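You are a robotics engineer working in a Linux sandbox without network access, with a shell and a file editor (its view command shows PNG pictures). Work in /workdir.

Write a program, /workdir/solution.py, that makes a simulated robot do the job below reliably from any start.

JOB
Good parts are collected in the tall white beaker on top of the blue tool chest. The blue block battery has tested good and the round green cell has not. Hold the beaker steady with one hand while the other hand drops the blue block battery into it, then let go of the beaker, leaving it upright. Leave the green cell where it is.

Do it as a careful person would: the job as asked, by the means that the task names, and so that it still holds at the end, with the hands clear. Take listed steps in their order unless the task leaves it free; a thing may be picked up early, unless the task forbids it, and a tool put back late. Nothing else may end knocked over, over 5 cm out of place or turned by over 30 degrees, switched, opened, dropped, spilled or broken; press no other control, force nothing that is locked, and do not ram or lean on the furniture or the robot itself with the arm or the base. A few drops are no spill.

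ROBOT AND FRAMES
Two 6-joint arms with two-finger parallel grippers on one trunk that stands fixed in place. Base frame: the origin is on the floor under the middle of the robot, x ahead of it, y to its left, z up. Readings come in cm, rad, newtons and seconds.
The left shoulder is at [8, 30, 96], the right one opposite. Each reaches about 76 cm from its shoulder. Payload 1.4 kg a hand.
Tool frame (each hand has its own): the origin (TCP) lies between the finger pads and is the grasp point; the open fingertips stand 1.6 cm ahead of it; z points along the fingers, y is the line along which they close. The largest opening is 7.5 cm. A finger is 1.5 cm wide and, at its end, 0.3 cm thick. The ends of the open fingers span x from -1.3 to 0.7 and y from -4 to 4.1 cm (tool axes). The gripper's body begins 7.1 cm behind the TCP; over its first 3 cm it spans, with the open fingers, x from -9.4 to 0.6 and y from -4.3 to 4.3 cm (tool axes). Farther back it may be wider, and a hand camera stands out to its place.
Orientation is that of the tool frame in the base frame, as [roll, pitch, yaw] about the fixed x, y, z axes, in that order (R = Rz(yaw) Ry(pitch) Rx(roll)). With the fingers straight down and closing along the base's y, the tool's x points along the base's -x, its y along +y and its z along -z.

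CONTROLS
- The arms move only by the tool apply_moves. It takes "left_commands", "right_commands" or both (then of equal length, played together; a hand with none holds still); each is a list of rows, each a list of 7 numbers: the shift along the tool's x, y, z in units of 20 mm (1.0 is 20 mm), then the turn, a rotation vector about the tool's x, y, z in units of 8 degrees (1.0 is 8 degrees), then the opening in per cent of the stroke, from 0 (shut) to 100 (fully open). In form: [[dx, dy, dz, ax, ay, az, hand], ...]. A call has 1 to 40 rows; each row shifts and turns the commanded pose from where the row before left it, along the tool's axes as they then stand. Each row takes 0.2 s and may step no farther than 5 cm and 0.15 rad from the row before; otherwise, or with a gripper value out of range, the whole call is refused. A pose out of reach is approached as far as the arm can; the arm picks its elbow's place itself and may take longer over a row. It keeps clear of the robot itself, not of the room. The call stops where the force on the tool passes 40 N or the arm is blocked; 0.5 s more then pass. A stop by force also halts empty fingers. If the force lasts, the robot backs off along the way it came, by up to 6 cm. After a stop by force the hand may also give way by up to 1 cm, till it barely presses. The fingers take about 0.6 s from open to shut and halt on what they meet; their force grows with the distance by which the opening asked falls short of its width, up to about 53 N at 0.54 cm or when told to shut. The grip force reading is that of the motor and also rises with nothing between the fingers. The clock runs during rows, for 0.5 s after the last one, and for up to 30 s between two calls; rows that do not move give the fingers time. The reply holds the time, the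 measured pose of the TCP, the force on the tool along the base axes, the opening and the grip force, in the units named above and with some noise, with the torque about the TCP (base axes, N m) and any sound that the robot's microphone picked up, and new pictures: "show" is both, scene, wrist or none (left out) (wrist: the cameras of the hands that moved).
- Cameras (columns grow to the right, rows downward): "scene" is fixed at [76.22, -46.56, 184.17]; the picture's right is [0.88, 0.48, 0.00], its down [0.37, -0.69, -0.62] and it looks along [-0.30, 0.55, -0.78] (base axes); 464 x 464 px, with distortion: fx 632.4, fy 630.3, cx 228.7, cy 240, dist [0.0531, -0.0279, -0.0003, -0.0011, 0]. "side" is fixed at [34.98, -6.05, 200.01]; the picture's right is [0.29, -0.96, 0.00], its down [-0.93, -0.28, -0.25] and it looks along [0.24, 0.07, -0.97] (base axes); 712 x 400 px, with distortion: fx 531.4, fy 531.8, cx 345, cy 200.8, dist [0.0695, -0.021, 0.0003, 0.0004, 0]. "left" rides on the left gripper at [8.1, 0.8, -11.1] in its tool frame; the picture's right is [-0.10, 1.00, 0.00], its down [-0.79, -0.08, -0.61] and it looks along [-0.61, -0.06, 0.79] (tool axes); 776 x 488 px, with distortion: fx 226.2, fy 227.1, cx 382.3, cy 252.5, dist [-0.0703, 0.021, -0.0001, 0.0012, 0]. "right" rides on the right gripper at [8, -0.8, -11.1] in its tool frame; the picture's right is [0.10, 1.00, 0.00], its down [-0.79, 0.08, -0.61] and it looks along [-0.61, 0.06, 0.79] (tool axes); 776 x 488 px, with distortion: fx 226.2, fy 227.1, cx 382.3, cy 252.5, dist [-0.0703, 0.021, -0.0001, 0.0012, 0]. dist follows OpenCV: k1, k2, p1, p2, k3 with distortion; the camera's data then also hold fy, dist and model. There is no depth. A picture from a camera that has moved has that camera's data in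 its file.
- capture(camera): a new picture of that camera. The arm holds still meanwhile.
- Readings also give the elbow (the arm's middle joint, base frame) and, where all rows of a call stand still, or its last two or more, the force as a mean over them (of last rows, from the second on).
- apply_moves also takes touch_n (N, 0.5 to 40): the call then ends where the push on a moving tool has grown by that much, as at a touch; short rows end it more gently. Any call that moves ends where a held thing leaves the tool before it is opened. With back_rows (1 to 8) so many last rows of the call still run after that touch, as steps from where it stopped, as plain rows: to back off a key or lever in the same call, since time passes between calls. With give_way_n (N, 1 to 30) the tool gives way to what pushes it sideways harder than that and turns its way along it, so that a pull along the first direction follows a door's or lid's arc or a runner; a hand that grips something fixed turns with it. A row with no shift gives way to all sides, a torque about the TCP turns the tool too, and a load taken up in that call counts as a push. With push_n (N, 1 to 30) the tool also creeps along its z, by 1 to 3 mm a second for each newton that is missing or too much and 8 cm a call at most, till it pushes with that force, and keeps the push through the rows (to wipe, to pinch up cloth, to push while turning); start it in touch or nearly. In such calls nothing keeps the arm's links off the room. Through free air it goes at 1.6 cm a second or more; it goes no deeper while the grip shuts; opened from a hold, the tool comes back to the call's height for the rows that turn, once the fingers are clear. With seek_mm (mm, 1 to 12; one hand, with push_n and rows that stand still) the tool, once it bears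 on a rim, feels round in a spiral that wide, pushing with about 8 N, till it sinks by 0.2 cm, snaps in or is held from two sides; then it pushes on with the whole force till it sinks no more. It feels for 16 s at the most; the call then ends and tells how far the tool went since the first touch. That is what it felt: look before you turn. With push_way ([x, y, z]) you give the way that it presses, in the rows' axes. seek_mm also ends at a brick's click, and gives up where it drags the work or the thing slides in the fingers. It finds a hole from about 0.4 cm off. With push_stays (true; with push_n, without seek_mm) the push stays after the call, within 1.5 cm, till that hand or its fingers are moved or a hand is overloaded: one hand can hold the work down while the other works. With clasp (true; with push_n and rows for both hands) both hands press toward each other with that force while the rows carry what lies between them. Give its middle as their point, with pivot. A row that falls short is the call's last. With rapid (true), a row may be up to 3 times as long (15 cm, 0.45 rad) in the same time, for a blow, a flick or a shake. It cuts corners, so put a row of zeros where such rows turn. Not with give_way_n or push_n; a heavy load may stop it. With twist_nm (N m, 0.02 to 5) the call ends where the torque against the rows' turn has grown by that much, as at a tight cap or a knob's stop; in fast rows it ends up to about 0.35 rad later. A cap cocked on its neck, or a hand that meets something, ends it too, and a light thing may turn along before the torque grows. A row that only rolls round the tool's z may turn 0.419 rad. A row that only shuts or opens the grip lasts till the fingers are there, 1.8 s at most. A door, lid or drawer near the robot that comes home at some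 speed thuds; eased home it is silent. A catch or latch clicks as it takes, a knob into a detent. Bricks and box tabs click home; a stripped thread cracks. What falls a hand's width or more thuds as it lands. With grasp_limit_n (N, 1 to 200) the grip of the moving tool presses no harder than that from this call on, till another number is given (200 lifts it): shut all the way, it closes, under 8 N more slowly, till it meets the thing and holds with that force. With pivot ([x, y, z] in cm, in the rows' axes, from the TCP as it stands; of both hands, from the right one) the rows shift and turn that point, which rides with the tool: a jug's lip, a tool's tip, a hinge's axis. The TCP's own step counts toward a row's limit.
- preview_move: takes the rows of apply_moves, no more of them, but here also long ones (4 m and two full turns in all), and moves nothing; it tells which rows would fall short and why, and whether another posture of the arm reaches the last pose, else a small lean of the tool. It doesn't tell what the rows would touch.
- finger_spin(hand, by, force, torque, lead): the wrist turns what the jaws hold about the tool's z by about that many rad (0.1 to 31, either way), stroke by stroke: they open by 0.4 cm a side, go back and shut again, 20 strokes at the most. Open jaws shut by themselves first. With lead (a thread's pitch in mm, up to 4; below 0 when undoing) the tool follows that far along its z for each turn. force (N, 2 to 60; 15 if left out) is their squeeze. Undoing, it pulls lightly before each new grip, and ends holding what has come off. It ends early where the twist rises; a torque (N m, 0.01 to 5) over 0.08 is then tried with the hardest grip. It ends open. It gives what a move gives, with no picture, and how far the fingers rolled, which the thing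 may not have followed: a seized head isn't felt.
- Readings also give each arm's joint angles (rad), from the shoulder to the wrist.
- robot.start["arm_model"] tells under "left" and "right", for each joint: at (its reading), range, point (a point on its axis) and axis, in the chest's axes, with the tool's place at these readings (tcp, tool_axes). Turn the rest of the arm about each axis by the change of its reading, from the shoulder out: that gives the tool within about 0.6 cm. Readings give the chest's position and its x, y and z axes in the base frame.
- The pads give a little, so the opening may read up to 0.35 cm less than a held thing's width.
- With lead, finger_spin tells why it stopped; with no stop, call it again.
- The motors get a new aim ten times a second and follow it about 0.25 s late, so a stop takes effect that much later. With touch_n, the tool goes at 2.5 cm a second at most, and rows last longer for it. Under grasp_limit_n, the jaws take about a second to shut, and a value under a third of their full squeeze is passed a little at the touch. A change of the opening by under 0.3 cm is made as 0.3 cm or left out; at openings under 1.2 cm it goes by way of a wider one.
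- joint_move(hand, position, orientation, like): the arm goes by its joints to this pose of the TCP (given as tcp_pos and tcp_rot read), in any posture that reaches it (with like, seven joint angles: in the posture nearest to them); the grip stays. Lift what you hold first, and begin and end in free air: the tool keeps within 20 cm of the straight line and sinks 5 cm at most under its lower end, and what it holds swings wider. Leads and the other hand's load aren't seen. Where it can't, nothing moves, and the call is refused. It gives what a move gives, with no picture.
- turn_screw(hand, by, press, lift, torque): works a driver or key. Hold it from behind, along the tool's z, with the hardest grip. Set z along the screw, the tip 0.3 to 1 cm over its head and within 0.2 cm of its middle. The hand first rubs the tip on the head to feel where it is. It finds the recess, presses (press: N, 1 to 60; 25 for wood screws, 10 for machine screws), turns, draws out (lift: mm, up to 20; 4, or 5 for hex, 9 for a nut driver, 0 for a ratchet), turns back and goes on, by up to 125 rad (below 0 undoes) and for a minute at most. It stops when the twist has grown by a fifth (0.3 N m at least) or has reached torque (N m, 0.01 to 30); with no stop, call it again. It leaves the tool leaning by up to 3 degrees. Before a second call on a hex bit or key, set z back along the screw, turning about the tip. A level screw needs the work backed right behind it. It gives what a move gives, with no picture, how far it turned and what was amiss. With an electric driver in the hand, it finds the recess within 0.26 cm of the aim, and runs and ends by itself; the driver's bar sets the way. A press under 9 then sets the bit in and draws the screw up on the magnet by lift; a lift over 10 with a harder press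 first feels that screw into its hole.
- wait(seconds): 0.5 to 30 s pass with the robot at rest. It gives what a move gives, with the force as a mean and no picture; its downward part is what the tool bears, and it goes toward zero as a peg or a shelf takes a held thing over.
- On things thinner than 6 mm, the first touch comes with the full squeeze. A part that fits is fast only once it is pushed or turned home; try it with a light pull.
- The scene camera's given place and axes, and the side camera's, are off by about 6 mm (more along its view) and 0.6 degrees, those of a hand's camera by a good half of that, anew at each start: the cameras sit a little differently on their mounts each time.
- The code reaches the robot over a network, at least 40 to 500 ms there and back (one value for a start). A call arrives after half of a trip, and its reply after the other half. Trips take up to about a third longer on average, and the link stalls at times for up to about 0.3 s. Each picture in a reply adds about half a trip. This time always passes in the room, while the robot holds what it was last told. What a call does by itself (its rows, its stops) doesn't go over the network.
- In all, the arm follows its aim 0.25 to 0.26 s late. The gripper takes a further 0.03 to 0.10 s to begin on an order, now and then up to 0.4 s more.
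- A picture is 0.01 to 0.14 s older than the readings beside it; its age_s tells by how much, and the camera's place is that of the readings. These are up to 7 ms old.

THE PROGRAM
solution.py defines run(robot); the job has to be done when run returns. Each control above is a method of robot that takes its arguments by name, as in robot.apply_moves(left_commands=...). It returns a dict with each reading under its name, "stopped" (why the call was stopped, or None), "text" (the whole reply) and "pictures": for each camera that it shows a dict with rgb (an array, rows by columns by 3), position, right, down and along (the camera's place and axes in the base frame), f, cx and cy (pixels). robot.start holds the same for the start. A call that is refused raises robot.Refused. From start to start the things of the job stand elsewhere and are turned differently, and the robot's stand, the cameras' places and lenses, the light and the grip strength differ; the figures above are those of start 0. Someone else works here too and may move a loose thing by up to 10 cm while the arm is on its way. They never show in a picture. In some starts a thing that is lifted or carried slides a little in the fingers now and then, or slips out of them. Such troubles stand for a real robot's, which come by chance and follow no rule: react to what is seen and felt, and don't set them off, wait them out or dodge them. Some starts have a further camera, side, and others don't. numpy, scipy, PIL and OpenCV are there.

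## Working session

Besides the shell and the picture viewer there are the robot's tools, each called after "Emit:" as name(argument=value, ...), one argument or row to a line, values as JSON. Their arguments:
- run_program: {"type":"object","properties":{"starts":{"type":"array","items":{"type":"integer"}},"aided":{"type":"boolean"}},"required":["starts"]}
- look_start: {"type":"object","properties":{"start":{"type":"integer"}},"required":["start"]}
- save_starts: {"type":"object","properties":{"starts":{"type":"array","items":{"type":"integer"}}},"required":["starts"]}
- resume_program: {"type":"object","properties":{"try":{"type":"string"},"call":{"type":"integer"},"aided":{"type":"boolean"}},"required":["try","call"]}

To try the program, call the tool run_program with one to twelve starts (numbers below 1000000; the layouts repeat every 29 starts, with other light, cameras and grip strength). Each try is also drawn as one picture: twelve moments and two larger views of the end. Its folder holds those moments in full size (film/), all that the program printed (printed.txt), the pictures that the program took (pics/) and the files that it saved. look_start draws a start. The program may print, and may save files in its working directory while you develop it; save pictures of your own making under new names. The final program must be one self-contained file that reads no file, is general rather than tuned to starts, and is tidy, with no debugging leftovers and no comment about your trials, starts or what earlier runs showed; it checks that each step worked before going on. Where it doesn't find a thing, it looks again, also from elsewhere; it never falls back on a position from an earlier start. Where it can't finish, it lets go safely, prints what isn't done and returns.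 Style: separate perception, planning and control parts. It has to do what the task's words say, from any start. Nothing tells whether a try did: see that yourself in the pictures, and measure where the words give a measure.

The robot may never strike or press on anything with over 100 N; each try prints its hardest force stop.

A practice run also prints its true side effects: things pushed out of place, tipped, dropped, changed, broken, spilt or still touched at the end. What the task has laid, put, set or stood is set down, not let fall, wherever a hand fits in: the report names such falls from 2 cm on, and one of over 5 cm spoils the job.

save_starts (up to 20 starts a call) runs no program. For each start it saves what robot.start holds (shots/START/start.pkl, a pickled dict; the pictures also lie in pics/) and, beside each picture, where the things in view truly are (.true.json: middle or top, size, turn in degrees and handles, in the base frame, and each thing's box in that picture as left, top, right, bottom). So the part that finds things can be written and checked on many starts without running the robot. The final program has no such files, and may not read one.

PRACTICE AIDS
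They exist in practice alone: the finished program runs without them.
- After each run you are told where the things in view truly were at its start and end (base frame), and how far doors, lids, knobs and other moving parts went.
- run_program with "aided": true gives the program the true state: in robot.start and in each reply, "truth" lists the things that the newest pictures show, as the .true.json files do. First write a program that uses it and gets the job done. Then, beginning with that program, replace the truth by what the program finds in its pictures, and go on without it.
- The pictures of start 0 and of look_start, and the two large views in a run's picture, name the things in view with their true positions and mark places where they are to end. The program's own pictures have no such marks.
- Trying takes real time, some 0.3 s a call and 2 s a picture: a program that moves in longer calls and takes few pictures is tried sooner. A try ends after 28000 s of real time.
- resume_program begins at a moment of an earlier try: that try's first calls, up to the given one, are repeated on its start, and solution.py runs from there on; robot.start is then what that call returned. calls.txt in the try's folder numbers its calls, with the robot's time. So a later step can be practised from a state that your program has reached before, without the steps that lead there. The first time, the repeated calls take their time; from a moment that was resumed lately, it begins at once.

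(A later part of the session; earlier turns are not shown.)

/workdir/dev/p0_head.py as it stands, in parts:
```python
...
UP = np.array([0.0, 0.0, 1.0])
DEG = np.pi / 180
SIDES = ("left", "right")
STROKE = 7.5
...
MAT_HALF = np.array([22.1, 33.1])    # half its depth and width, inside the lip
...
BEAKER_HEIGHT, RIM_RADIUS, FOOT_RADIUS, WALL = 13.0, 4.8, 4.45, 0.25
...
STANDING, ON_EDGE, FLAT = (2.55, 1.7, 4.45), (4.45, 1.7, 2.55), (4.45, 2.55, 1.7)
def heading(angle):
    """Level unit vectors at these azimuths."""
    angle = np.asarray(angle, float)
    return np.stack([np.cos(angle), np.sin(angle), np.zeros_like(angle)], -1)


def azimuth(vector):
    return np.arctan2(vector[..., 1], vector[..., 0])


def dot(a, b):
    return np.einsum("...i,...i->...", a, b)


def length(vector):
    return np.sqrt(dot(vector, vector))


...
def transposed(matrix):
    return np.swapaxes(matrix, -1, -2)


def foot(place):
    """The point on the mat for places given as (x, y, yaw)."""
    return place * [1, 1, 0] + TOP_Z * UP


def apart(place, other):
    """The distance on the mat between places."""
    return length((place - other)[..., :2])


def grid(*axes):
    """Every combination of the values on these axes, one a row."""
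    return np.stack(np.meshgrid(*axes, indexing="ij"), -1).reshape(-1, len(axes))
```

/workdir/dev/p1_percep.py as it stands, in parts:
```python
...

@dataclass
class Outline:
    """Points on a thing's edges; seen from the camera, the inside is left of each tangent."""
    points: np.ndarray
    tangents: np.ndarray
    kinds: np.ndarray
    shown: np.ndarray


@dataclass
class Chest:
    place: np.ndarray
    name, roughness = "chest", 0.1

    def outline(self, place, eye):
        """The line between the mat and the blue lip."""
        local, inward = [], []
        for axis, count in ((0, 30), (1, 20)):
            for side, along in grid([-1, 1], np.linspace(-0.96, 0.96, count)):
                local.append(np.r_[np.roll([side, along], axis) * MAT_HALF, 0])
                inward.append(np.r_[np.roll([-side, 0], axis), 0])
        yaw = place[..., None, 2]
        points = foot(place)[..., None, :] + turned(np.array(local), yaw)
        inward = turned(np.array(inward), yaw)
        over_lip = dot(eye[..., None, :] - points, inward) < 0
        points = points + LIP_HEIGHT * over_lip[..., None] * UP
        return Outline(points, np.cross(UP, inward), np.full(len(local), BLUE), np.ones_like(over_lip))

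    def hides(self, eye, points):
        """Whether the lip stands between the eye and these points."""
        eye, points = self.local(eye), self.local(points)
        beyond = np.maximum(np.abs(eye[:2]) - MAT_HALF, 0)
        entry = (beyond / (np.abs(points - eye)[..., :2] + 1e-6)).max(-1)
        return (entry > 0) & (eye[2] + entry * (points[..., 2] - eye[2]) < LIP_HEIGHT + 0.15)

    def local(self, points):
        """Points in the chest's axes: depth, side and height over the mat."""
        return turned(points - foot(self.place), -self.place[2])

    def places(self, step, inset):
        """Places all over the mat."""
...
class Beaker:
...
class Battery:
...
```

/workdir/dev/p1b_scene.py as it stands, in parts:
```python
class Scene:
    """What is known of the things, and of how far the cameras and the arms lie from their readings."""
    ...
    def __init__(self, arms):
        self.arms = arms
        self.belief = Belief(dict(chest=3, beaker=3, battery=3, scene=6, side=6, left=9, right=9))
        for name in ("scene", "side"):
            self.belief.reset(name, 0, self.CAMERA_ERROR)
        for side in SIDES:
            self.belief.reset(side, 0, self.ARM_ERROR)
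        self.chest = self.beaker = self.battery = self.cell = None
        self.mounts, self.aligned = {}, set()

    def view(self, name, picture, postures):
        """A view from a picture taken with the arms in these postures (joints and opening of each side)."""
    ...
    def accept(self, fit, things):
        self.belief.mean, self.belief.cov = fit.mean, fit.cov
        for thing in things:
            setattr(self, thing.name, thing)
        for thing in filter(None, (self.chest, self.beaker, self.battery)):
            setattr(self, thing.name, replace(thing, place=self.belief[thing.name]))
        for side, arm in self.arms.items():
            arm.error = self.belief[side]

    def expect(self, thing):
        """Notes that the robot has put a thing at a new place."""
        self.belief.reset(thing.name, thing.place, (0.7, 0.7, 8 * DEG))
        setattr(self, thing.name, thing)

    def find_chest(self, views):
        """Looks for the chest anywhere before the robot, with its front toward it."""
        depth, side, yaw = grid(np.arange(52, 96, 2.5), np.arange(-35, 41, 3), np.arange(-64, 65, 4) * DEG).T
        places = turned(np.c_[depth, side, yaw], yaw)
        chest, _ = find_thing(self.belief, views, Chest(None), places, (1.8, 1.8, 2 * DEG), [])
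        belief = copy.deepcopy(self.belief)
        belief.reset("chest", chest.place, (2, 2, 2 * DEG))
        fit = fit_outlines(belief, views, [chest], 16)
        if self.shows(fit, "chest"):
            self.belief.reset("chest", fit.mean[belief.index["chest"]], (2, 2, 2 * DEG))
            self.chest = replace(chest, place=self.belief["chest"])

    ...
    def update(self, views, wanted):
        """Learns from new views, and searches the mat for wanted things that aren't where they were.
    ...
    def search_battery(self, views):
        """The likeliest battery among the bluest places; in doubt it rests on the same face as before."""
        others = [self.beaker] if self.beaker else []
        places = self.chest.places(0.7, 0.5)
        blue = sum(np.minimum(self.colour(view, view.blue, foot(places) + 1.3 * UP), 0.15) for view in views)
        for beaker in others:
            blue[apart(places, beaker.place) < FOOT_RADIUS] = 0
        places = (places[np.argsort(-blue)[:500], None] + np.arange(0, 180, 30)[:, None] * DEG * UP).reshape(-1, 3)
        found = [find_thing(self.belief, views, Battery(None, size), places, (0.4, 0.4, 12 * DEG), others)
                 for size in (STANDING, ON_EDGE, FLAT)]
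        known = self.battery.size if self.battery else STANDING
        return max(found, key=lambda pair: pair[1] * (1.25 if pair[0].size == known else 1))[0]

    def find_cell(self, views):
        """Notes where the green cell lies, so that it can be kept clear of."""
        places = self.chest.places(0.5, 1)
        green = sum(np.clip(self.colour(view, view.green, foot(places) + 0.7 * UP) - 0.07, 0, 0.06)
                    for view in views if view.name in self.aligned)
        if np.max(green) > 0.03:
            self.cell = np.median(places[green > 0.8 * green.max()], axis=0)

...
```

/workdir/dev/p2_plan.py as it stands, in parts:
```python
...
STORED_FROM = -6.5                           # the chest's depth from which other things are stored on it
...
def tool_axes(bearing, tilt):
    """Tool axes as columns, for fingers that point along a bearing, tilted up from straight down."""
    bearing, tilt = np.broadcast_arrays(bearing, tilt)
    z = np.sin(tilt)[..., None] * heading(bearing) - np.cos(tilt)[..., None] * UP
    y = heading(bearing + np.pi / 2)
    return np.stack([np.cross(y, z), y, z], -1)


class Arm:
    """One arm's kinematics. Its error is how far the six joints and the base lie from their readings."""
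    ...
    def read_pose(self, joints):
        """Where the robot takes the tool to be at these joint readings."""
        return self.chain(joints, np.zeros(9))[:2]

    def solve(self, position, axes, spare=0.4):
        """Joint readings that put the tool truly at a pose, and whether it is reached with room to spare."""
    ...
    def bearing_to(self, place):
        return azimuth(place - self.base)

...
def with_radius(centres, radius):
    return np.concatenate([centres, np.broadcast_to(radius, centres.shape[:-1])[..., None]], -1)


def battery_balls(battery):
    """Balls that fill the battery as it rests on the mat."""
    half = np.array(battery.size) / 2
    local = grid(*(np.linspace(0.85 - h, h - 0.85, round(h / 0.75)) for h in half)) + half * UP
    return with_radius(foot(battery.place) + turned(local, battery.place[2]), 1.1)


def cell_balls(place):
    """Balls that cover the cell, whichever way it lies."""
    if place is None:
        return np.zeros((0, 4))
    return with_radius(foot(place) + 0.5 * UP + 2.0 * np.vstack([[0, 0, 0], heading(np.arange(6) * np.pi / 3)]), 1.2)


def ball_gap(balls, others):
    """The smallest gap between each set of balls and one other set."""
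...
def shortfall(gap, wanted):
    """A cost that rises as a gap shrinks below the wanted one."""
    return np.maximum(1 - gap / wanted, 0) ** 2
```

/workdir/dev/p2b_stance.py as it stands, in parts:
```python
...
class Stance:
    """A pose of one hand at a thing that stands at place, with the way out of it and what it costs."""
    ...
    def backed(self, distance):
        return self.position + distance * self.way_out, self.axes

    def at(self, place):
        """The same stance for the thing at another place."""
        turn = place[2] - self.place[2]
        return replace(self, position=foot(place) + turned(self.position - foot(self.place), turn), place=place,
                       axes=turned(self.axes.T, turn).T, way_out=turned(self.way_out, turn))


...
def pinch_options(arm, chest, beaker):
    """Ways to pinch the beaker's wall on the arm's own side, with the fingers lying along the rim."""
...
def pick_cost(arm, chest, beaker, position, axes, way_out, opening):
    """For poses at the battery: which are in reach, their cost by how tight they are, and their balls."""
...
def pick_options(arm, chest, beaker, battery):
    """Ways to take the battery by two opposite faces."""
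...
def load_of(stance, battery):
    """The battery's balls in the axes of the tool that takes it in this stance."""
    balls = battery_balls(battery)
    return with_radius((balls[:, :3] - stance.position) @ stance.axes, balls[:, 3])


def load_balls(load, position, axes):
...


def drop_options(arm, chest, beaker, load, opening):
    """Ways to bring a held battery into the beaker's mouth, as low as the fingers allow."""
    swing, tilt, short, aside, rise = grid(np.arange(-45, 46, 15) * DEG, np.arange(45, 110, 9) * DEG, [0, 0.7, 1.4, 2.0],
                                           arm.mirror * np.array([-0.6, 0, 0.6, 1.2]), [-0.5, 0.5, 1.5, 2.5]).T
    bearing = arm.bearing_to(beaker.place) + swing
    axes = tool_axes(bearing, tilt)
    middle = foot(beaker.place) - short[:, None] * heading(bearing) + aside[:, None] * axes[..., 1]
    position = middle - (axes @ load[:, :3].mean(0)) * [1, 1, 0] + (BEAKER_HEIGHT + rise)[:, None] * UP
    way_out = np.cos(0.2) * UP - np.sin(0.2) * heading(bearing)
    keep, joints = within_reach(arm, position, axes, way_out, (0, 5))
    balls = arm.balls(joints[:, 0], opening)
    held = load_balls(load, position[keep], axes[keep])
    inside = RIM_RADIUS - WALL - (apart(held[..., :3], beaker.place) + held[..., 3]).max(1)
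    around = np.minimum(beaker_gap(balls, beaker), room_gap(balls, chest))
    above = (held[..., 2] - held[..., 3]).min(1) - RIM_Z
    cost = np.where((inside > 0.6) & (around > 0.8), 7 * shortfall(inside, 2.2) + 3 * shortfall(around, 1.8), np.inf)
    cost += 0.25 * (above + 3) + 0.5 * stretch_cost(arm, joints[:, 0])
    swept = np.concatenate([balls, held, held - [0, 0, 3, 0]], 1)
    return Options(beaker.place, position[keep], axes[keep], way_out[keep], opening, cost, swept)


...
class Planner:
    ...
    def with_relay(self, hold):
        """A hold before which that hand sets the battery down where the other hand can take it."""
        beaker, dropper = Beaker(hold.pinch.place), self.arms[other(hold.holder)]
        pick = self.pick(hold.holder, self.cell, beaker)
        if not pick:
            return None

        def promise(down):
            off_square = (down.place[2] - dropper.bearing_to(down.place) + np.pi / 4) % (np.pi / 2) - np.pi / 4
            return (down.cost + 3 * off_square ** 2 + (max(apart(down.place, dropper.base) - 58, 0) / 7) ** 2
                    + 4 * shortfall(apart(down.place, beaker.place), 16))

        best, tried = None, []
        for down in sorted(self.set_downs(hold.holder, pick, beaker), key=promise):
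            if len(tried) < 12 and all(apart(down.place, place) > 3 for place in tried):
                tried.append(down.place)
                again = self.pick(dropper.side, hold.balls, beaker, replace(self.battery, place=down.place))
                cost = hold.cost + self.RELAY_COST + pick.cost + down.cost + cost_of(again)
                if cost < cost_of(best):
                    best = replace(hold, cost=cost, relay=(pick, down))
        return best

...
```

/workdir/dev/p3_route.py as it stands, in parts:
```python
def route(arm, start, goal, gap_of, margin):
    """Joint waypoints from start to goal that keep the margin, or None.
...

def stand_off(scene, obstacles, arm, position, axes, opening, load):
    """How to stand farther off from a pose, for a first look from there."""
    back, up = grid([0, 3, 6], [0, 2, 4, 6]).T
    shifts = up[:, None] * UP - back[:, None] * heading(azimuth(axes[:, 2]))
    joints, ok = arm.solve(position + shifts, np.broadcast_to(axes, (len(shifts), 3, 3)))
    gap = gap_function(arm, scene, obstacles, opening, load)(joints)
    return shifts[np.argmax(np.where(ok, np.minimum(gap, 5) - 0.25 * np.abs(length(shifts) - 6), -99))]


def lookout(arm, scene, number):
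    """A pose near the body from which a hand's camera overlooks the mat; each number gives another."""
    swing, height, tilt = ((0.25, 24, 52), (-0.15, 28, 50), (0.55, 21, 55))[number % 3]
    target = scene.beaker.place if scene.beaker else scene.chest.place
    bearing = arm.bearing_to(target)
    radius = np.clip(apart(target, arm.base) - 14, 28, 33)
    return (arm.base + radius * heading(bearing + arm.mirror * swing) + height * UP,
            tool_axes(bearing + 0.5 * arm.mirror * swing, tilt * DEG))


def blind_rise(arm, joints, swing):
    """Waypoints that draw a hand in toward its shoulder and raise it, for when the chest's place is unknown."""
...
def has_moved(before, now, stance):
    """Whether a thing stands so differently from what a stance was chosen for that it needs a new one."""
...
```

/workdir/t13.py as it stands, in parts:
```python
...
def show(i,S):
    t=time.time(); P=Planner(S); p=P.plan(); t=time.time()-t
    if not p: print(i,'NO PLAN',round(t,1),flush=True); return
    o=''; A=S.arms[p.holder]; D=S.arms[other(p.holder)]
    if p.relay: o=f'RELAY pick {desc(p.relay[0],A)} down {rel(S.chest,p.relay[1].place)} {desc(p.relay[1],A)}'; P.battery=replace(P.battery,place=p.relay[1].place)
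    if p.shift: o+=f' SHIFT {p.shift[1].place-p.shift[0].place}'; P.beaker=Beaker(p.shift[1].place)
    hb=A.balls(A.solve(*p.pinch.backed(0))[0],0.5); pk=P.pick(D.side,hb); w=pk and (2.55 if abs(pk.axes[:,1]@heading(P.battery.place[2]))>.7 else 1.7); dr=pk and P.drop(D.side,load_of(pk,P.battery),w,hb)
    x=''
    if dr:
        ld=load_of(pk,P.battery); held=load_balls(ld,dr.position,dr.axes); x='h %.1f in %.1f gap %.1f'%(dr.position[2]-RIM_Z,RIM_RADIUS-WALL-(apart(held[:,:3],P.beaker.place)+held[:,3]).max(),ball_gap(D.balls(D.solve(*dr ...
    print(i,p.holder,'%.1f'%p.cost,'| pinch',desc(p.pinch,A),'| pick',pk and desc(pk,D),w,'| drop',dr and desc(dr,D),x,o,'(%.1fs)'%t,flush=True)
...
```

```bash
cd /workdir && python3 - <<'E'
def sub(f,a,b):
    s=open(f).read(); assert s.count(a)==1,(f,a,s.count(a)); open(f,'w').write(s.replace(a,b))
f='dev/p1b_scene.py'
sub(f,'''        self.mounts, self.aligned = {}, set()
''','''        self.resting = STANDING         # the battery's size as it last rested on the mat
        self.mounts, self.aligned = {}, set()
''')
sub(f,'''        known = self.battery.size if self.battery else STANDING
        return max(found, key=lambda pair: pair[1] * (1.25 if pair[0].size == known else 1))[0]
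''','''        return max(found, key=lambda pair: pair[1] * (1.25 if pair[0].size == self.resting else 1))[0]
''')
sub(f,'''        for side, arm in self.arms.items():
            arm.error = self.belief[side]
''','''        if self.battery:
            self.resting = self.battery.size
        for side, arm in self.arms.items():
            arm.error = self.belief[side]
''')
sub(f,'''    def find_chest(self, views):''','''    def forget_battery(self):
        self.battery = self.resting = None

    def find_chest(self, views):''')
f='dev/p2b_stance.py'
s=open(f).read()
a=s.index('@dataclass\nclass Plan')
s=s[:a]+'''@dataclass
class Plan:
    """Who holds the beaker and how, and what that hand has to move first, if anything."""
    holder: str
    pinch: Stance               # how it takes the beaker
    held_at: np.ndarray         # where the beaker stands for the drop
    balls: np.ndarray           # what the holding arm then takes up
    cost: float
    relay: tuple = None         # the stances in which it takes the battery and sets it down for the other hand


def other(side):
    return SIDES[1 - SIDES.index(side)]


def cost_of(choice):
    return choice.cost if choice else np.inf


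def cheapest(choices):
    return min(choices, key=cost_of, default=None)


class Planner:
    """Chooses the hands' roles and stances for the things as they stand."""
    RELAY_COST, SHIFT_COST = 4.0, 8.0
    RELEASE_PLAY = 1.1          # how far the fingers open beyond the battery to drop it

    def __init__(self, scene):
        self.arms, self.chest, self.beaker, self.battery = scene.arms, scene.chest, scene.beaker, scene.battery
        self.cell = cell_balls(scene.cell)

    def plan(self):
        """The cheapest plan; things are moved about first only where the job is awkward as they stand."""
        best = self.best_with_pick([self.hold(side, self.beaker.place) for side in SIDES])
        if cost_of(best) > self.SHIFT_COST + 6:
            best = cheapest([best, self.best_with_pick([hold for side in SIDES for hold in self.shifted_holds(side)])])
        return best

    def best_with_pick(self, holds):
        """The cheapest of these holds once the cost of getting the battery into the other hand is added."""
        holds, best = sorted(filter(None, holds), key=cost_of), None
        for hold in holds:
            pick = hold.cost < cost_of(best) and self.pick(other(hold.holder), hold.balls, Beaker(hold.held_at))
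            best = cheapest([best, pick and replace(hold, cost=hold.cost + pick.cost)])
        for hold in holds[:4]:
            if hold.cost + self.RELAY_COST + 1 < cost_of(best):
                best = cheapest([best, self.with_relay(hold)])
        return best or None

    def pinch(self, side):
        return pinch_options(self.arms[side], self.chest, self.beaker).best(self.cell)

    def pick(self, side, obstacles, beaker=None, battery=None):
        options = pick_options(self.arms[side], self.chest, beaker or self.beaker, battery or self.battery)
        return options.best(np.vstack([obstacles, self.cell]))

    def drop(self, side, load, width, obstacles):
        return drop_options(self.arms[side], self.chest, self.beaker, load, width + self.RELEASE_PLAY).best(obstacles)

    def hold(self, side, place, tries=8):
        """The best way for one hand to hold the beaker at a place and leave room for the other's drop."""
        arm, pinches = self.arms[side], pinch_options(self.arms[side], self.chest, Beaker(place))
        usable = [(pinch.at(self.beaker.place), balls) for pinch, balls in zip(pinches.stances, pinches.balls)
                  if ball_gap(balls, battery_balls(self.battery)) > 1]
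        usable = [pair for pair in usable if all(arm.solve(*pair[0].backed(distance))[1] for distance in (0, 4))]
        if not usable:
            return None
        usual = Stance(foot(np.zeros(3)) + 3.2 * UP, tool_axes(np.pi / 2, 60 * DEG), UP, 0, 0, np.zeros(3))
        drops = drop_options(self.arms[other(side)], self.chest, Beaker(place), load_of(usual, Battery(np.zeros(3))),
                             STANDING[0] + self.RELEASE_PLAY)
        best = None
        for pinch, balls in usable[:tries]:
            drop = drops.best(balls, cost_of(best) - pinch.cost)
            if drop:
                best = Plan(side, pinch, place, balls, pinch.cost + drop.cost)
        return best

    def shifted_holds(self, side):
        """Holds for which this hand moves the beaker a little, toward the other hand."""
        around, start = np.vstack([battery_balls(self.battery), self.cell]), self.beaker.place
        toward = self.arms[other(side)].bearing_to(start) + np.pi
        deepest = max(STORED_FROM - FOOT_RADIUS, self.chest.local(foot(start))[0])
        for distance, turn in grid([3.0, 4.2, 6.0, 8.0, 11.0], np.array([0, -25, 25, -50, 50]) * DEG):
            place = start + distance * heading(toward + turn)
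            local = self.chest.local(foot(place))[:2]
            way = with_radius(foot(np.linspace(start, place, 6)) + UP, FOOT_RADIUS)
            if (np.abs(local) < MAT_HALF - FOOT_RADIUS - 0.7).all() and local[0] < deepest and ball_gap(way, around) > 1:
                hold = self.hold(side, place, 3)
                if hold:
                    yield replace(hold, cost=hold.cost + self.SHIFT_COST + 0.5 * distance + 3 * (distance > 5))

    def with_relay(self, hold):
        """A hold before which that hand sets the battery down where the other hand can take it."""
        dropper, pick = self.arms[other(hold.holder)], self.pick(hold.holder, self.cell)
        if not pick:
            return None

        def promise(down):
            off_square = (down.place[2] - dropper.bearing_to(down.place) + np.pi / 4) % (np.pi / 2) - np.pi / 4
            return (down.cost + 3 * off_square ** 2 + (max(apart(down.place, dropper.base) - 58, 0) / 7) ** 2
                    + 4 * shortfall(apart(down.place, hold.held_at), 16))

        best, tried = None, []
        for down in sorted(self.set_downs(hold.holder, pick), key=promise):
            if len(tried) < 12 and all(apart(down.place, place) > 3 for place in tried):
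                tried.append(down.place)
                again = self.pick(dropper.side, hold.balls, Beaker(hold.held_at), replace(self.battery, place=down.place))
                cost = hold.cost + self.RELAY_COST + pick.cost + down.cost + cost_of(again)
                if cost < cost_of(best):
                    best = replace(hold, cost=cost, relay=(pick, down))
        return best

    def set_downs(self, side, pick):
        """Ways for a hand that took the battery in this stance to set it down on the open front of the mat."""
        arm, places = self.arms[side], self.chest.places(1.5, 3.0)
        places = places[(self.chest.local(foot(places))[:, 0] < STORED_FROM - 3.5)
                        & (ball_gap(with_radius(foot(places)[:, None] + UP, 3.5), self.cell) > 0)
                        & (apart(places, self.beaker.place) > RIM_RADIUS + 3.5)]
        stances = [pick.at(np.r_[place[:2], arm.bearing_to(place) + swing + pick.place[2] - azimuth(pick.axes[:, 2])])
                   for place in places for swing in np.arange(-45, 46, 15) * DEG]
        parts = (np.array([getattr(stance, name) for stance in stances])
                 for name in ("position", "axes", "way_out", "opening"))
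        keep, cost, balls = pick_cost(arm, self.chest, self.beaker, *parts)
        return [replace(stances[i], cost=value + 0.03 * apart(stances[i].place, pick.place))
                for i, value, gap in zip(keep, cost, ball_gap(balls, self.cell)) if np.isfinite(value) and gap > 1]


'''
open(f,'w').write(s)
sub(f,'''    """The battery's balls in the axes of the tool that takes it in this stance."""
    balls = battery_balls(battery)
    return with_radius((balls[:, :3] - stance.position) @ stance.axes, balls[:, 3])
''','''    """The battery's balls in the axes of the tool that has taken it in this stance, midway between the fingers."""
    balls = battery_balls(battery)
    centres = (balls[:, :3] - stance.position) @ stance.axes
    return with_radius(centres - centres.mean(0) * [0, 1, 0], balls[:, 3])
''')
E
cat > dev/p4_control.py <<'E'
# ======================================================================================
# Control
# ======================================================================================

class Setback(Exception):
    """A step didn't work; the job goes on from a fresh look."""


class Impasse(Setback):
    """The job can't go on as the things stand."""


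class Link:
    """Calls the robot's controls and keeps the newest readings."""

    def __init__(self, robot):
        self.robot, self.reply = robot, robot.start

    def call(self, control, **arguments):
        try:
            self.reply = getattr(self.robot, control)(**arguments)
        except self.robot.Refused as refusal:
            raise Setback(f"{control} was refused: {refusal}") from refusal
        if self.reply.get("stopped"):
            raise Setback(f"a move was stopped: {self.reply['stopped']}")
        return self.reply


class Hand:
    """Drives one arm along paths given as joint readings, leading each joint by its friction and sag."""
    ROW_TIME, ROW_SHIFT, ROW_TURN = 0.2, 2.0, 8 * DEG
    FRICTION = np.array([0.19, 0.68, 0.3, 0.47, 0.45, 0.38]) * DEG
    SAG = np.array([0, -0.15, -0.1, -0.1, 0, 0]) * DEG

    def __init__(self, link, side):
        self.link, self.side = link, side
        self.arm = Arm(side, link.reply["arm_model"][side], link.reply["chest position"])
        self.opening = STROKE       # as told; width is as measured
        self.stance = None          # the stance that the hand is in or on its last stretch to
        self.settle()

    @property
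    def joints(self):
        return np.delete(self.link.reply[f"{self.side}_joint angles"], 2)

    @property
    def width(self):
        return self.link.reply[f"{self.side}_gripper_width"]

    def pose(self):
        return self.arm.pose(self.joints)

    def balls(self):
        return self.arm.balls(self.joints, self.width)

    def settle(self):
        """Starts afresh from where the arm is."""
        self.goal = self.aim = self.joints
        self.slack, self.trim = np.zeros(6), np.zeros(3)

    def send(self, steps, **options):
        """Plays steps (shift and turn, in tool axes) with the present opening."""
        rows = np.c_[steps[:, :3] / self.ROW_SHIFT, steps[:, 3:] / self.ROW_TURN,
                     np.full(len(steps), np.clip(100 * self.opening / STROKE, 0, 100))]
        try:
            for part in np.array_split(rows, -(-len(rows) // 40)):
                self.link.call("apply_moves", **{f"{self.side}_commands": part.tolist()}, **options)
        except Setback:
            self.settle()
            raise

    def steps_along(self, path):
        positions, axes = self.arm.read_pose(path)
        return np.c_[np.einsum("nij,ni->nj", axes[:-1], np.diff(positions, axis=0)),
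                     Rotation.from_matrix(transposed(axes[:-1]) @ axes[1:]).as_rotvec()]

    def follow(self, waypoints, speed):
        """Moves through joint waypoints at about this speed (cm/s), easing in and out."""
        corners = np.array([self.goal, *waypoints])
        path = np.vstack([np.linspace(a, b, 30, endpoint=False) for a, b in zip(corners, corners[1:])] + [corners[-1]])
        steps = self.steps_along(path)
        times = np.r_[0, np.cumsum(np.maximum(length(steps[:, :3]), 30 * length(steps[:, 3:])) / speed + 1e-9)]
        share = np.linspace(0, 1, int(1.3 * times[-1] / self.ROW_TIME) + 3)
        share -= 0.3 * np.sin(2 * np.pi * share) / (2 * np.pi)
        rows = np.stack([np.interp(np.r_[share, 1] * times[-1], times, joint) for joint in path.T], 1)
        aims = [self.aim]
        for before, row in zip(rows, rows[1:]):
            self.slack = np.clip(self.slack + 8 * (row - before), -self.FRICTION, self.FRICTION)
            aims.append(row + self.slack + self.SAG)
        self.send(self.steps_along(np.array(aims)))
        self.goal, self.aim = corners[-1], aims[-1]
        if length(self.arm.pose(self.goal)[0] - self.pose()[0]) > 3:
            self.settle()
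            raise Setback(f"the {self.side} hand didn't get where it was sent")

    def glide(self, position, axes, tolerance=np.inf, speed=4.0):
        """A short straight move, corrected till it ends within the tolerance; gives how far off it ends."""
        for attempt in range(3):
            start, start_axes = self.arm.pose(self.goal)
            turn = Rotation.from_matrix(start_axes.T @ axes).as_rotvec()
            share = np.linspace(0, 1, 5)[1:, None]
            self.follow(self.arm.solve(start + share * (position + self.trim - start),
                                       start_axes @ Rotation.from_rotvec(share * turn).as_matrix())[0], speed)
            miss = position - self.pose()[0]
            debug('glide', self.side, attempt, 'err', -miss, 'trim', self.trim, self.link.reply[self.side + '_force'])
            self.trim = np.clip(0.8 * self.trim + 0.6 * miss, -1, 1)
            if length(miss) < tolerance:
                break
        return length(miss)

    def set_opening(self, opening):
        self.opening = opening
        self.send(np.zeros((4, 6)))

    def grip(self, force):
        self.opening = 0.0
        self.send(np.zeros((5, 6)), grasp_limit_n=force)


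class Job:
    """The steps of the job, each checked before the next."""
    ROUNDS = 14
    RIM_FORCE, BATTERY_FORCE = 18.0, 40.0
    RIM_WIDTH, BATTERY_WIDTH = (0.12, 1.2), (1.2, 5.3)      # what the opening reads when they are held

    def __init__(self, robot):
        self.link = Link(robot)
        self.hands = {side: Hand(self.link, side) for side in SIDES}
        self.scene = Scene({side: hand.arm for side, hand in self.hands.items()})
        self.fixed_cameras = [name for name in ("scene", "side") if name in robot.start["pictures"]]
        self.holder = self.carrier = None       # the hands on the beaker and on the battery
        self.pick = self.carried = None         # the stance that the battery was taken in, and the battery then
        self.mover = self.home = None           # the hand that has moved the beaker, and from where
        self.dropped = False

    # ---- looking

    def views(self, names):
        pictures = {name: self.link.call("capture", camera=name)["pictures"][name] for name in names}
        postures = {side: (hand.joints, hand.width) for side, hand in self.hands.items()}
        return [self.scene.view(name, picture, postures) for name, picture in pictures.items()]

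    def look(self, hand, name):
        """Sights a thing with a hand's camera; a loose one is searched for with all if it isn't where it was."""
        views = self.views([hand.side])
        seen, hidden = self.scene.update(views, ())
        if name not in seen and not (name == "beaker" and self.holder):
            seen, hidden = self.scene.update(views + self.views(self.fixed_cameras), (name,))
            if name not in seen | hidden:
                raise Setback(f"the {name} isn't where it was")
        debug_look(self, hand, name, seen)
        return getattr(self.scene, name)

    def find_chest(self):
        """Finds the chest, if need be after drawing the hands back and up to see better."""
        views = self.views(self.fixed_cameras)
        self.scene.find_chest(views)
        for swing in (0.0, 0.4, -0.4):
            if not self.scene.chest:
                for hand in self.hands.values():
                    hand.follow(blind_rise(hand.arm, hand.goal, swing), 10)
                views = self.views([*self.fixed_cameras, *SIDES])
                self.scene.find_chest(views)
        if not self.scene.chest:
            raise Impasse("the tool chest isn't to be seen")
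        self.scene.update(views, ("beaker",))

    def survey(self):
        """Looks over the mat with every camera, from other places too while a thing is missing."""
        free = [hand for hand in self.hands.values() if hand is not self.holder]
        for number in range(3):
            for hand in free:
                self.withdraw(hand, number)
            views = self.views([*self.fixed_cameras, *(hand.side for hand in free)])
            seen = self.scene.update(views, ("battery",) if self.holder else ("beaker", "battery"))[0]
            self.scene.find_cell(views)
            debug_look(self, None, '', seen)
            if ("beaker" in seen or self.holder) and ("battery" in seen or self.dropped):
                break
        return seen

    # ---- moving

    def other_hand(self, hand):
        return self.hands[other(hand.side)]

    def gap_function(self, hand):
        obstacles = [self.other_hand(hand).balls(), cell_balls(self.scene.cell)]
        if self.scene.battery:
            obstacles.append(battery_balls(self.scene.battery))
        return gap_function(hand.arm, self.scene, np.vstack(obstacles), max(hand.opening, hand.width),
                            load_of(self.pick, self.carried) if hand is self.carrier else None)

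    def travel(self, hand, position, axes):
        """Takes a hand to a pose by a route that keeps clear of everything."""
        goal, gap_of = hand.arm.solve(position + hand.trim, axes)[0], self.gap_function(hand)
        for margin in (4.0, 2.5, 1.5, 0.8):
            waypoints = route(hand.arm, hand.goal, goal, gap_of, margin)
            if waypoints:
                debug('route', hand.side, len(waypoints), margin)
                return hand.follow(waypoints, 9 if hand is self.carrier else 14)
        raise Setback(f"the {hand.side} hand has no free route")

    def withdraw(self, hand, number=0):
        """Takes an empty hand back to where it is out of the way and overlooks the mat."""
        position, axes = lookout(hand.arm, self.scene, number)
        if length(position - hand.pose()[0]) > 3:
            self.travel(hand, position, axes)
        if hand.opening < STROKE:
            hand.set_opening(STROKE)

    def approach(self, hand, name, choose, distance):
        """Brings a hand to this distance before a stance, sighting the thing on the way, and gives the stance.

        choose() gives the stance, and a new one where the thing turns out to stand elsewhere.
        """
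        stance, near = choose(), False
        for _ in range(7):
            if not stance:
                break
            if hand is not self.carrier:
                hand.opening = stance.opening
            position, axes = stance.backed(distance)
            self.travel(hand, position if near else stand_off(hand.arm, position, axes, self.gap_function(hand)), axes)
            before = getattr(self.scene, name)
            thing = self.look(hand, name)
            if has_moved(before, thing, stance):
                stance, near = choose(), False
            elif near:
                hand.stance = stance.at(thing.place)
                return hand.stance
            else:
                stance, near = stance.at(thing.place), True
        raise Setback(f"the {hand.side} hand can't get at the {name}")

    def leave(self, hand):
        """Backs a hand out of its stance; it lets go first of anything but a carried battery."""
        stance = hand.stance
        if hand is not self.carrier:
            hand.set_opening(stance.opening)
        if hand is self.holder:
            self.holder = None
        position, axes = hand.pose()
        hand.stance = None
        hand.glide(position + max(4.5 - dot(position - stance.position, stance.way_out), 1) * stance.way_out, axes)

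    # ---- the beaker

    def holds_beaker(self, hand):
        return hand.opening == 0 and self.RIM_WIDTH[0] < hand.width < self.RIM_WIDTH[1]

    def take_beaker(self, hand, planned):
        """Pinches the beaker's wall at the rim."""
        def choose():
            return planned if apart(planned.place, self.scene.beaker.place) < 1.2 else None

        pinch = self.approach(hand, "beaker", choose, 4.0)
        hand.glide(*pinch.backed(2.4))
        beaker = self.look(hand, "beaker")
        if apart(beaker.place, pinch.place) > 1:
            raise Setback("the beaker has been moved")
        hand.stance = pinch.at(beaker.place)
        if hand.glide(*hand.stance.backed(0), 0.4, speed=3) > 1:
            raise Setback("the fingers don't get down over the rim")
        hand.grip(self.RIM_FORCE)
        debug('pinch width', hand.width, self.link.reply[hand.side + '_grip_force'], 'expected', pinch.opening - 1.9, 'tilt', np.arccos(-pinch.axes[2, 2]) / DEG)
        if not self.holds_beaker(hand):
            raise Setback("the fingers missed the beaker's wall")
        self.holder = hand
        self.look(hand, "beaker")

    def carry_beaker(self, place):
        """Moves the held beaker to a place, lifted just clear of the mat."""
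        hand, shift = self.holder, (place - self.scene.beaker.place) * [1, 1, 0]
        position, axes = hand.pose()
        for step in (1.2 * UP, 1.2 * UP + shift):
            hand.glide(position + step, axes, speed=3)
        hand.stance = hand.stance.at(hand.stance.place + shift)
        hand.glide(position + shift - 0.1 * UP, axes, 0.4, speed=2)
        self.scene.expect(Beaker(place))
        self.look(hand, "beaker")
        if not self.holds_beaker(hand):
            raise Setback("the beaker slipped out of the fingers")

    def beaker_displaced(self):
        return self.mover is not None and apart(self.scene.beaker.place, self.home) > 2

    def release_beaker(self):
        """Lets go of the beaker, in its old place if this hand has moved it."""
        if self.holder is self.mover and self.beaker_displaced():
            self.carry_beaker(self.home)
        self.leave(self.holder)

    # ---- the battery

    def holds_battery(self, hand):
        return hand.opening == 0 and self.BATTERY_WIDTH[0] < hand.width < self.BATTERY_WIDTH[1]

    def choose_pick(self, hand):
        return Planner(self.scene).pick(hand.side, self.other_hand(hand).balls())

    def take_battery(self, hand):
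        """Takes the battery and lifts it clear of the mat."""
        pick = self.approach(hand, "battery", lambda: self.choose_pick(hand), 5.0)
        if hand.glide(*pick.backed(0), 0.5) > 1.2:
            raise Setback("the fingers don't get around the battery")
        hand.grip(self.BATTERY_FORCE)
        debug('battery width', hand.width, 'tilt', np.arccos(-pick.axes[2, 2]) / DEG, 'cost', pick.cost)
        if not self.holds_battery(hand):
            raise Setback("the fingers missed the battery")
        position, axes = hand.pose()
        self.carrier, self.carried, self.pick = hand, self.scene.battery, replace(pick, position=position, axes=axes)
        self.scene.forget_battery()
        hand.stance = None
        hand.glide(*self.pick.lifted())
        self.check_load()

    def check_load(self):
        if not self.holds_battery(self.carrier):
            raise Setback("the battery slipped out of the fingers")

    def set_down_battery(self, place):
        """Sets the carried battery on the mat at a place."""
        hand, down = self.carrier, self.pick.at(place)
        self.travel(hand, *down.lifted())
        self.scene.update(self.views([hand.side]), ())
        hand.stance = down
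        hand.glide(down.position - 0.1 * UP, down.axes, 0.4, speed=2.5)
        self.check_load()
        self.carrier = None
        self.scene.expect(replace(self.carried, place=place))
        self.leave(hand)

    def drop_battery(self):
        """Brings the battery into the mouth of the held beaker and lets go of it."""
        hand, load = self.carrier, load_of(self.pick, self.carried)

        def choose():
            return Planner(self.scene).drop(hand.side, load, hand.width, self.holder.balls())

        drop = self.approach(hand, "beaker", choose, 4.0)
        hand.glide(*drop.backed(0), 0.5)
        self.look(hand, "beaker")
        self.check_load()
        debug('room in mouth', self.room_in_mouth(), 'cost', drop.cost, 'tilt', np.arccos(-drop.axes[2, 2]) / DEG)
        if self.room_in_mouth() < 0.2:
            raise Setback("the battery isn't over the beaker's mouth")
        if not self.holds_beaker(self.holder):
            raise Setback("the beaker slipped out of the fingers")
        self.carrier, self.dropped = None, True
        self.leave(hand)
        self.withdraw(hand)

    def room_in_mouth(self):
        return room_in_mouth(load_balls(load_of(self.pick, self.carried), *self.carrier.pose()), self.scene.beaker)

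    # ---- the whole job

    def work(self):
        """Goes on from where the job stands; tells whether it is done."""
        if not self.scene.chest:
            self.find_chest()
        seen = self.survey()
        if "battery" in seen:
            self.dropped = False
        if self.holder:
            if "battery" in seen and cost_of(self.choose_pick(self.other_hand(self.holder))) < 8:
                self.collect()
            self.release_beaker()
        elif "beaker" not in seen:
            raise Impasse("the beaker isn't to be seen standing")
        elif "battery" in seen:
            self.carry_out(Planner(self.scene).plan())
        elif not self.dropped:
            raise Impasse("the battery isn't to be seen on the chest")
        elif self.beaker_displaced():
            self.take_beaker(self.mover, Planner(self.scene).pinch(self.mover.side))
            self.release_beaker()
        else:
            return True
        return False

    def carry_out(self, plan):
        debug(plan and (plan.holder, plan.cost, 'relay', plan.relay and plan.relay[1].place, 'shift', plan.held_at - plan.pinch.place))
        if not plan:
            raise Impasse("the things stand out of the hands' reach")
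        hand = self.hands[plan.holder]
        if plan.relay:
            self.take_battery(hand)
            self.set_down_battery(relay_place(self.pick, *plan.relay))
            return
        self.take_beaker(hand, plan.pinch)
        if apart(plan.held_at, plan.pinch.place) > 0:
            if not self.beaker_displaced():
                self.mover, self.home = hand, plan.pinch.place
            self.carry_beaker(plan.held_at)
        self.collect()
        self.release_beaker()

    def collect(self):
        self.take_battery(self.other_hand(self.holder))
        self.drop_battery()

    def recover(self):
        """After a setback, brings the hands into the clear; only a beaker that is well held stays in hand."""
        self.link.call("wait", seconds=1.0)
        if self.carrier and not self.holds_battery(self.carrier):
            self.dropped = self.room_in_mouth() > -2
            self.carrier = None
        for hand in self.hands.values():
            if hand.stance and not (hand is self.holder and self.holds_beaker(hand)):
                self.leave(hand)
        if self.carrier:
            self.set_down_battery(self.pick.place)

    def run(self):
        """Works till the job is done; gives what stands in the way if it can't be."""
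        troubles, upset = [], False
        for _ in range(self.ROUNDS):
            try:
                if upset:
                    self.recover()
                upset = False
                if self.work():
                    return None
            except Setback as setback:
                print(f"Setback: {setback}.")
                troubles, upset = troubles + [setback], True
                if sum(isinstance(trouble, Impasse) for trouble in troubles) > 1:
                    break
        self.let_go()
        return str(troubles[-1]) if troubles else "the steps didn't lead to the end"

    def let_go(self):
        """Sets down and lets go of what is held and draws the hands back, as far as that works."""
        for _ in range(3):
            try:
                self.recover()
                if self.holder:
                    self.release_beaker()
                for hand in self.hands.values() if self.scene.chest else ():
                    self.withdraw(hand)
                return
            except Setback as setback:
                print(f"Setback: {setback}.")


def run(robot):
    job = Job(robot)
    obstacle = job.run()
    if not obstacle:
        print("Done: the battery is in the beaker, which stands upright and free.")
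    elif job.dropped:
        print(f"Not done: the battery was dropped in, but the beaker isn't known to be as it should ({obstacle}).")
    else:
        print(f"Not done: the battery isn't in the beaker ({obstacle}).")
E
python3 - <<'E'
def sub(f,a,b):
    s=open(f).read(); assert s.count(a)==1,(f,a,s.count(a)); open(f,'w').write(s.replace(a,b))
f='/workdir/dev/p2b_stance.py'
sub(f,'''    def at(self, place):''','''    def lifted(self):
        return self.position + 2.0 * UP + 1.5 * self.way_out, self.axes

    def at(self, place):''')
sub(f,'''def drop_options(''','''def room_in_mouth(held, beaker):
    """How far inside the beaker's wall each set of balls lies, seen from above."""
    return RIM_RADIUS - WALL - (apart(held[..., :3], beaker.place) + held[..., 3]).max(-1)


def drop_options(''')
sub(f,"    inside = RIM_RADIUS - WALL - (apart(held[..., :3], beaker.place) + held[..., 3]).max(1)\n","    inside = room_in_mouth(held, beaker)\n")
sub(f,"way_out, (0, 5))\n    balls = arm.balls(joints[:, 0], opening)","way_out, (0, 4))\n    balls = arm.balls(joints[:, 0], opening)")
f='/workdir/dev/p3_route.py'
s=open(f).read(); a=s.index('def stand_off'); b=s.index('def lookout')
s=s[:a]+'''def stand_off(arm, position, axes, gap_of):
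    """A place farther off from a pose, for a first look from there."""
    back, up = grid([0, 3, 6], [0, 2, 4, 6]).T
    shifts = up[:, None] * UP - back[:, None] * heading(azimuth(axes[:, 2]))
    joints, ok = arm.solve(position + shifts, np.broadcast_to(axes, (len(shifts), 3, 3)))
    merit = np.minimum(gap_of(joints), 5) - 0.25 * np.abs(length(shifts) - 6)
    return position + shifts[np.argmax(np.where(ok, merit, -99))]


'''+s[b:]
s=s.rstrip()+'''


def relay_place(taken, pick, down):
    """Where to set the battery down so that the hand points as planned, however it has taken it."""
    return np.r_[down.place[:2], taken.place[2] + azimuth(down.axes[:, 2]) - azimuth(taken.axes[:, 2])]


'''
s=s.replace('def relay_place(taken, pick, down)','def relay_place(taken, down)')
open(f,'w').write(s)
sub('/workdir/dev/p4_control.py','relay_place(self.pick, *plan.relay)','relay_place(self.pick, plan.relay)')
sub('/workdir/dev/p4_control.py','plan.relay and plan.relay[1].place','plan.relay and plan.relay.place')
f='/workdir/dev/p2b_stance.py'
sub(f,"relay=(pick, down))","relay=down)")
sub(f,"    relay: tuple = None         # the stances in which it takes the battery and sets it down for the other hand","    relay: Stance = None        # how it first sets the battery down for the other hand")
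sub('/workdir/dev/p4_control.py',"return planned if apart(planned.place, self.scene.beaker.place) < 1.2 else None","return planned if planned and apart(planned.place, self.scene.beaker.place) < 1.2 else None")
E
cat > dev/dbg.py <<'E'


np.set_printoptions(precision=2,suppress=True,linewidth=220)
import pickle as _pk
_LOG=[]
def debug(*a): print(*a)
def _truth(r):
    th=r.get('truth'); 
    if th is None: return None
    return th['things'] if isinstance(th,dict) else th
def debug_look(job,hand,name,seen):
    S=job.scene; r=job.link.reply; o=f"t={r['time']:.0f} look {hand.side if hand else 'all'} {name} seen {''.join(sorted(s[:3] for s in seen))}: "
    for t in (S.beaker,S.battery):
        if t: o+=f"{t.name[:3]} {t.place[:2]} "+(f"{t.place[2]/DEG:.0f} {t.size[2]} " if t.name=='battery' else '')
    f=getattr(S,'lastfit',None)
    if f: o+=' '.join(f'{k[0][:2]}.{k[1][:3]} {f.met[k]}/{f.in_view[k]}' for k in f.met)
    if _truth(r): o+=' TRUE '+' '.join(f"{t['name'][-7:]} {t['centre']} y{t['yaw']:.0f} t{t['tilt']}" for t in _truth(r) if t['name'] in('water beaker','block battery'))
    print(o)
_acc=Scene.accept
def _accept(s,fit,things): s.lastfit=fit; _acc(s,fit,things)
Scene.accept=_accept
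_view=Scene.view
def _v(s,name,picture,postures):
    p=dict(picture); p['rgb']=cv2.imencode('.png',np.asarray(p['rgb'],np.uint8))[1]
    v=_view(s,name,picture,postures); v.id=len(_LOG); _LOG.append(('view',name,p,postures,_truth(_JOB.link.reply),_JOB.link.reply['time'])); return v
Scene.view=_v
def _wrap(n):
    f=getattr(Scene,n)
    def g(s,*a):
        if n=='expect': _LOG.append((n,a[0].name,a[0].place,getattr(a[0],'size',None)))
        else: _LOG.append((n,*([[v.id for v in a[0]],*a[1:]] if a else [])))
        return f(s,*a)
    setattr(Scene,n,g)
for _n in ('update','find_chest','find_cell','expect','forget_battery'): _wrap(_n)
_init=Job.__init__
def _i(s,robot):
    global _JOB; _JOB=s; _init(s,robot)
    if NO_SIDE: s.fixed_cameras=['scene']
    _LOG.append(('start',{k:v for k,v in robot.start.items() if k!='pictures'}))
Job.__init__=_i
_call=Link.call
def _c(s,control,**a):
    try: return _call(s,control,**a)
    finally:
        h=[l for l in s.reply.get('text','').split('\n') if l.startswith('heard')]
        if h: print(f"t={s.reply['time']:.0f}",*h)
Link.call=_c
_run=run
def run(robot):
    try: _run(robot)
    finally: _pk.dump(_LOG,open('log.pkl','wb'))
E
cat > build.sh <<'E'
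cd /workdir; cat dev/p0_head.py dev/p1_percep.py dev/p1b_scene.py dev/p2_plan.py dev/p2b_stance.py dev/p3_route.py dev/p4_control.py dev/dbg.py > solution.py; echo "NO_SIDE=${1:-False}" >> solution.py; python3 -m py_compile solution.py
E
sed -i "s/if p.relay: o=.*/if p.relay: pk=P.pick(p.holder,P.cell); o=f'RELAY pick {desc(pk,A)} down {rel(S.chest,p.relay.place)} {desc(p.relay,A)}'; P.battery=replace(P.battery,place=p.relay.place)/; s/if p.shift: o+=.*/if apart(p.held_at,p.pinch.place)>0: o+=f' SHIFT {p.held_at-p.pinch.place}'; P.beaker=Beaker(p.held_at)/; s/hb=A.balls(A.solve(\*p.pinch.backed(0))\[0\],0.5)/hb=A.balls(A.solve(*p.pinch.at(p.held_at).backed(0))[0],0.5)/" t13.py
sh build.sh; python3 t13.py "[3,5,9,10,15,16,26,27,28]"
```

```text
3 left 8.6 | pinch tilt 78 sw   0 c 4.0 | pick tilt 70 sw   7 c 2.4 2.55 | drop tilt 72 sw  45 c 0.7 h 1.5 in 1.9 gap 2.5  (2.5s)
5 right 7.6 | pinch tilt 54 sw  10 c 0.0 | pick tilt 60 sw  16 c 0.0 1.7 | drop tilt 81 sw   0 c 1.2 h 1.5 in 1.8 gap 1.9 RELAY pick tilt 65 sw  20 c 0.4 down [-19.1 -10.6] tilt 65 sw -45 c 0.9 (2.7s)
9 right 9.4 | pinch tilt 63 sw  10 c 0.4 | pick tilt 65 sw  25 c 0.1 1.7 | drop tilt 90 sw -15 c 1.5 h 2.5 in 1.7 gap 1.7 RELAY pick tilt 60 sw   1 c 0.0 down [-17.6  -4.6] tilt 60 sw -30 c 1.1 (1.2s)
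10 right 11.0 | pinch tilt 72 sw  20 c 1.8 | pick tilt 75 sw  30 c 1.7 2.55 | drop tilt 108 sw   0 c 3.6 h 2.5 in 1.2 gap 1.4  (0.1s)
15 left 20.2 | pinch tilt 45 sw  -6 c 0.0 | pick tilt 70 sw  13 c 0.5 1.7 | drop tilt 99 sw   0 c 3.4 h 2.5 in 0.9 gap 1.9  SHIFT [-3.42 -4.93  0.  ] (1.1s)
16 left 12.5 | pinch tilt 45 sw -30 c 0.1 | pick tilt 75 sw  -4 c 0.3 1.7 | drop tilt 90 sw   0 c 0.9 h 2.5 in 1.9 gap 2.0 RELAY pick tilt 40 sw -28 c 5.4 down [-19.1 -12.1] tilt 40 sw -15 c 0.8 (1.1s)
26 right 14.6 | pinch tilt 75 sw -10 c 2.3 | pick tilt 65 sw  11 c 0.0 1.7 | drop tilt 99 sw   0 c 2.9 h 2.5 in 1.8 gap 1.2 RELAY pick tilt 60 sw  -1 c 0.0 down [-19.1  -9.1] tilt 60 sw -45 c 1.0 (4.2s)
27 left 16.0 | pinch tilt 45 sw  -4 c 0.0 | pick tilt 70 sw  -1 c 0.3 2.55 | drop tilt 99 sw   0 c 3.1 h 2.5 in 1.1 gap 1.6  SHIFT [-2.33 -3.49  0.  ] (1.9s)
28 left 12.9 | pinch tilt 81 sw  10 c 7.8 | pick tilt 60 sw  -4 c 0.0 1.7 | drop tilt 90 sw  15 c 1.5 h 2.5 in 1.9 gap 1.6  (0.4s)
```

```bash
cd /workdir && python3 - <<'E'
s=open('dev/dbg.py').read()
s=s.replace("def debug(*a): print(*a)","_TXT=open('log.txt','w'); _print=print\ndef debug(*a): _print(*a,file=_TXT,flush=True)\ndef print(*a): _print(*a); debug(*a)")
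s=s.replace("    print(o)\n","    debug(o)\n").replace("""if h: print(f"t=""","""if h: debug(f"t=""")
open('dev/dbg.py','w').write(s)
E
sh build.sh
```

```text
(no output)
```

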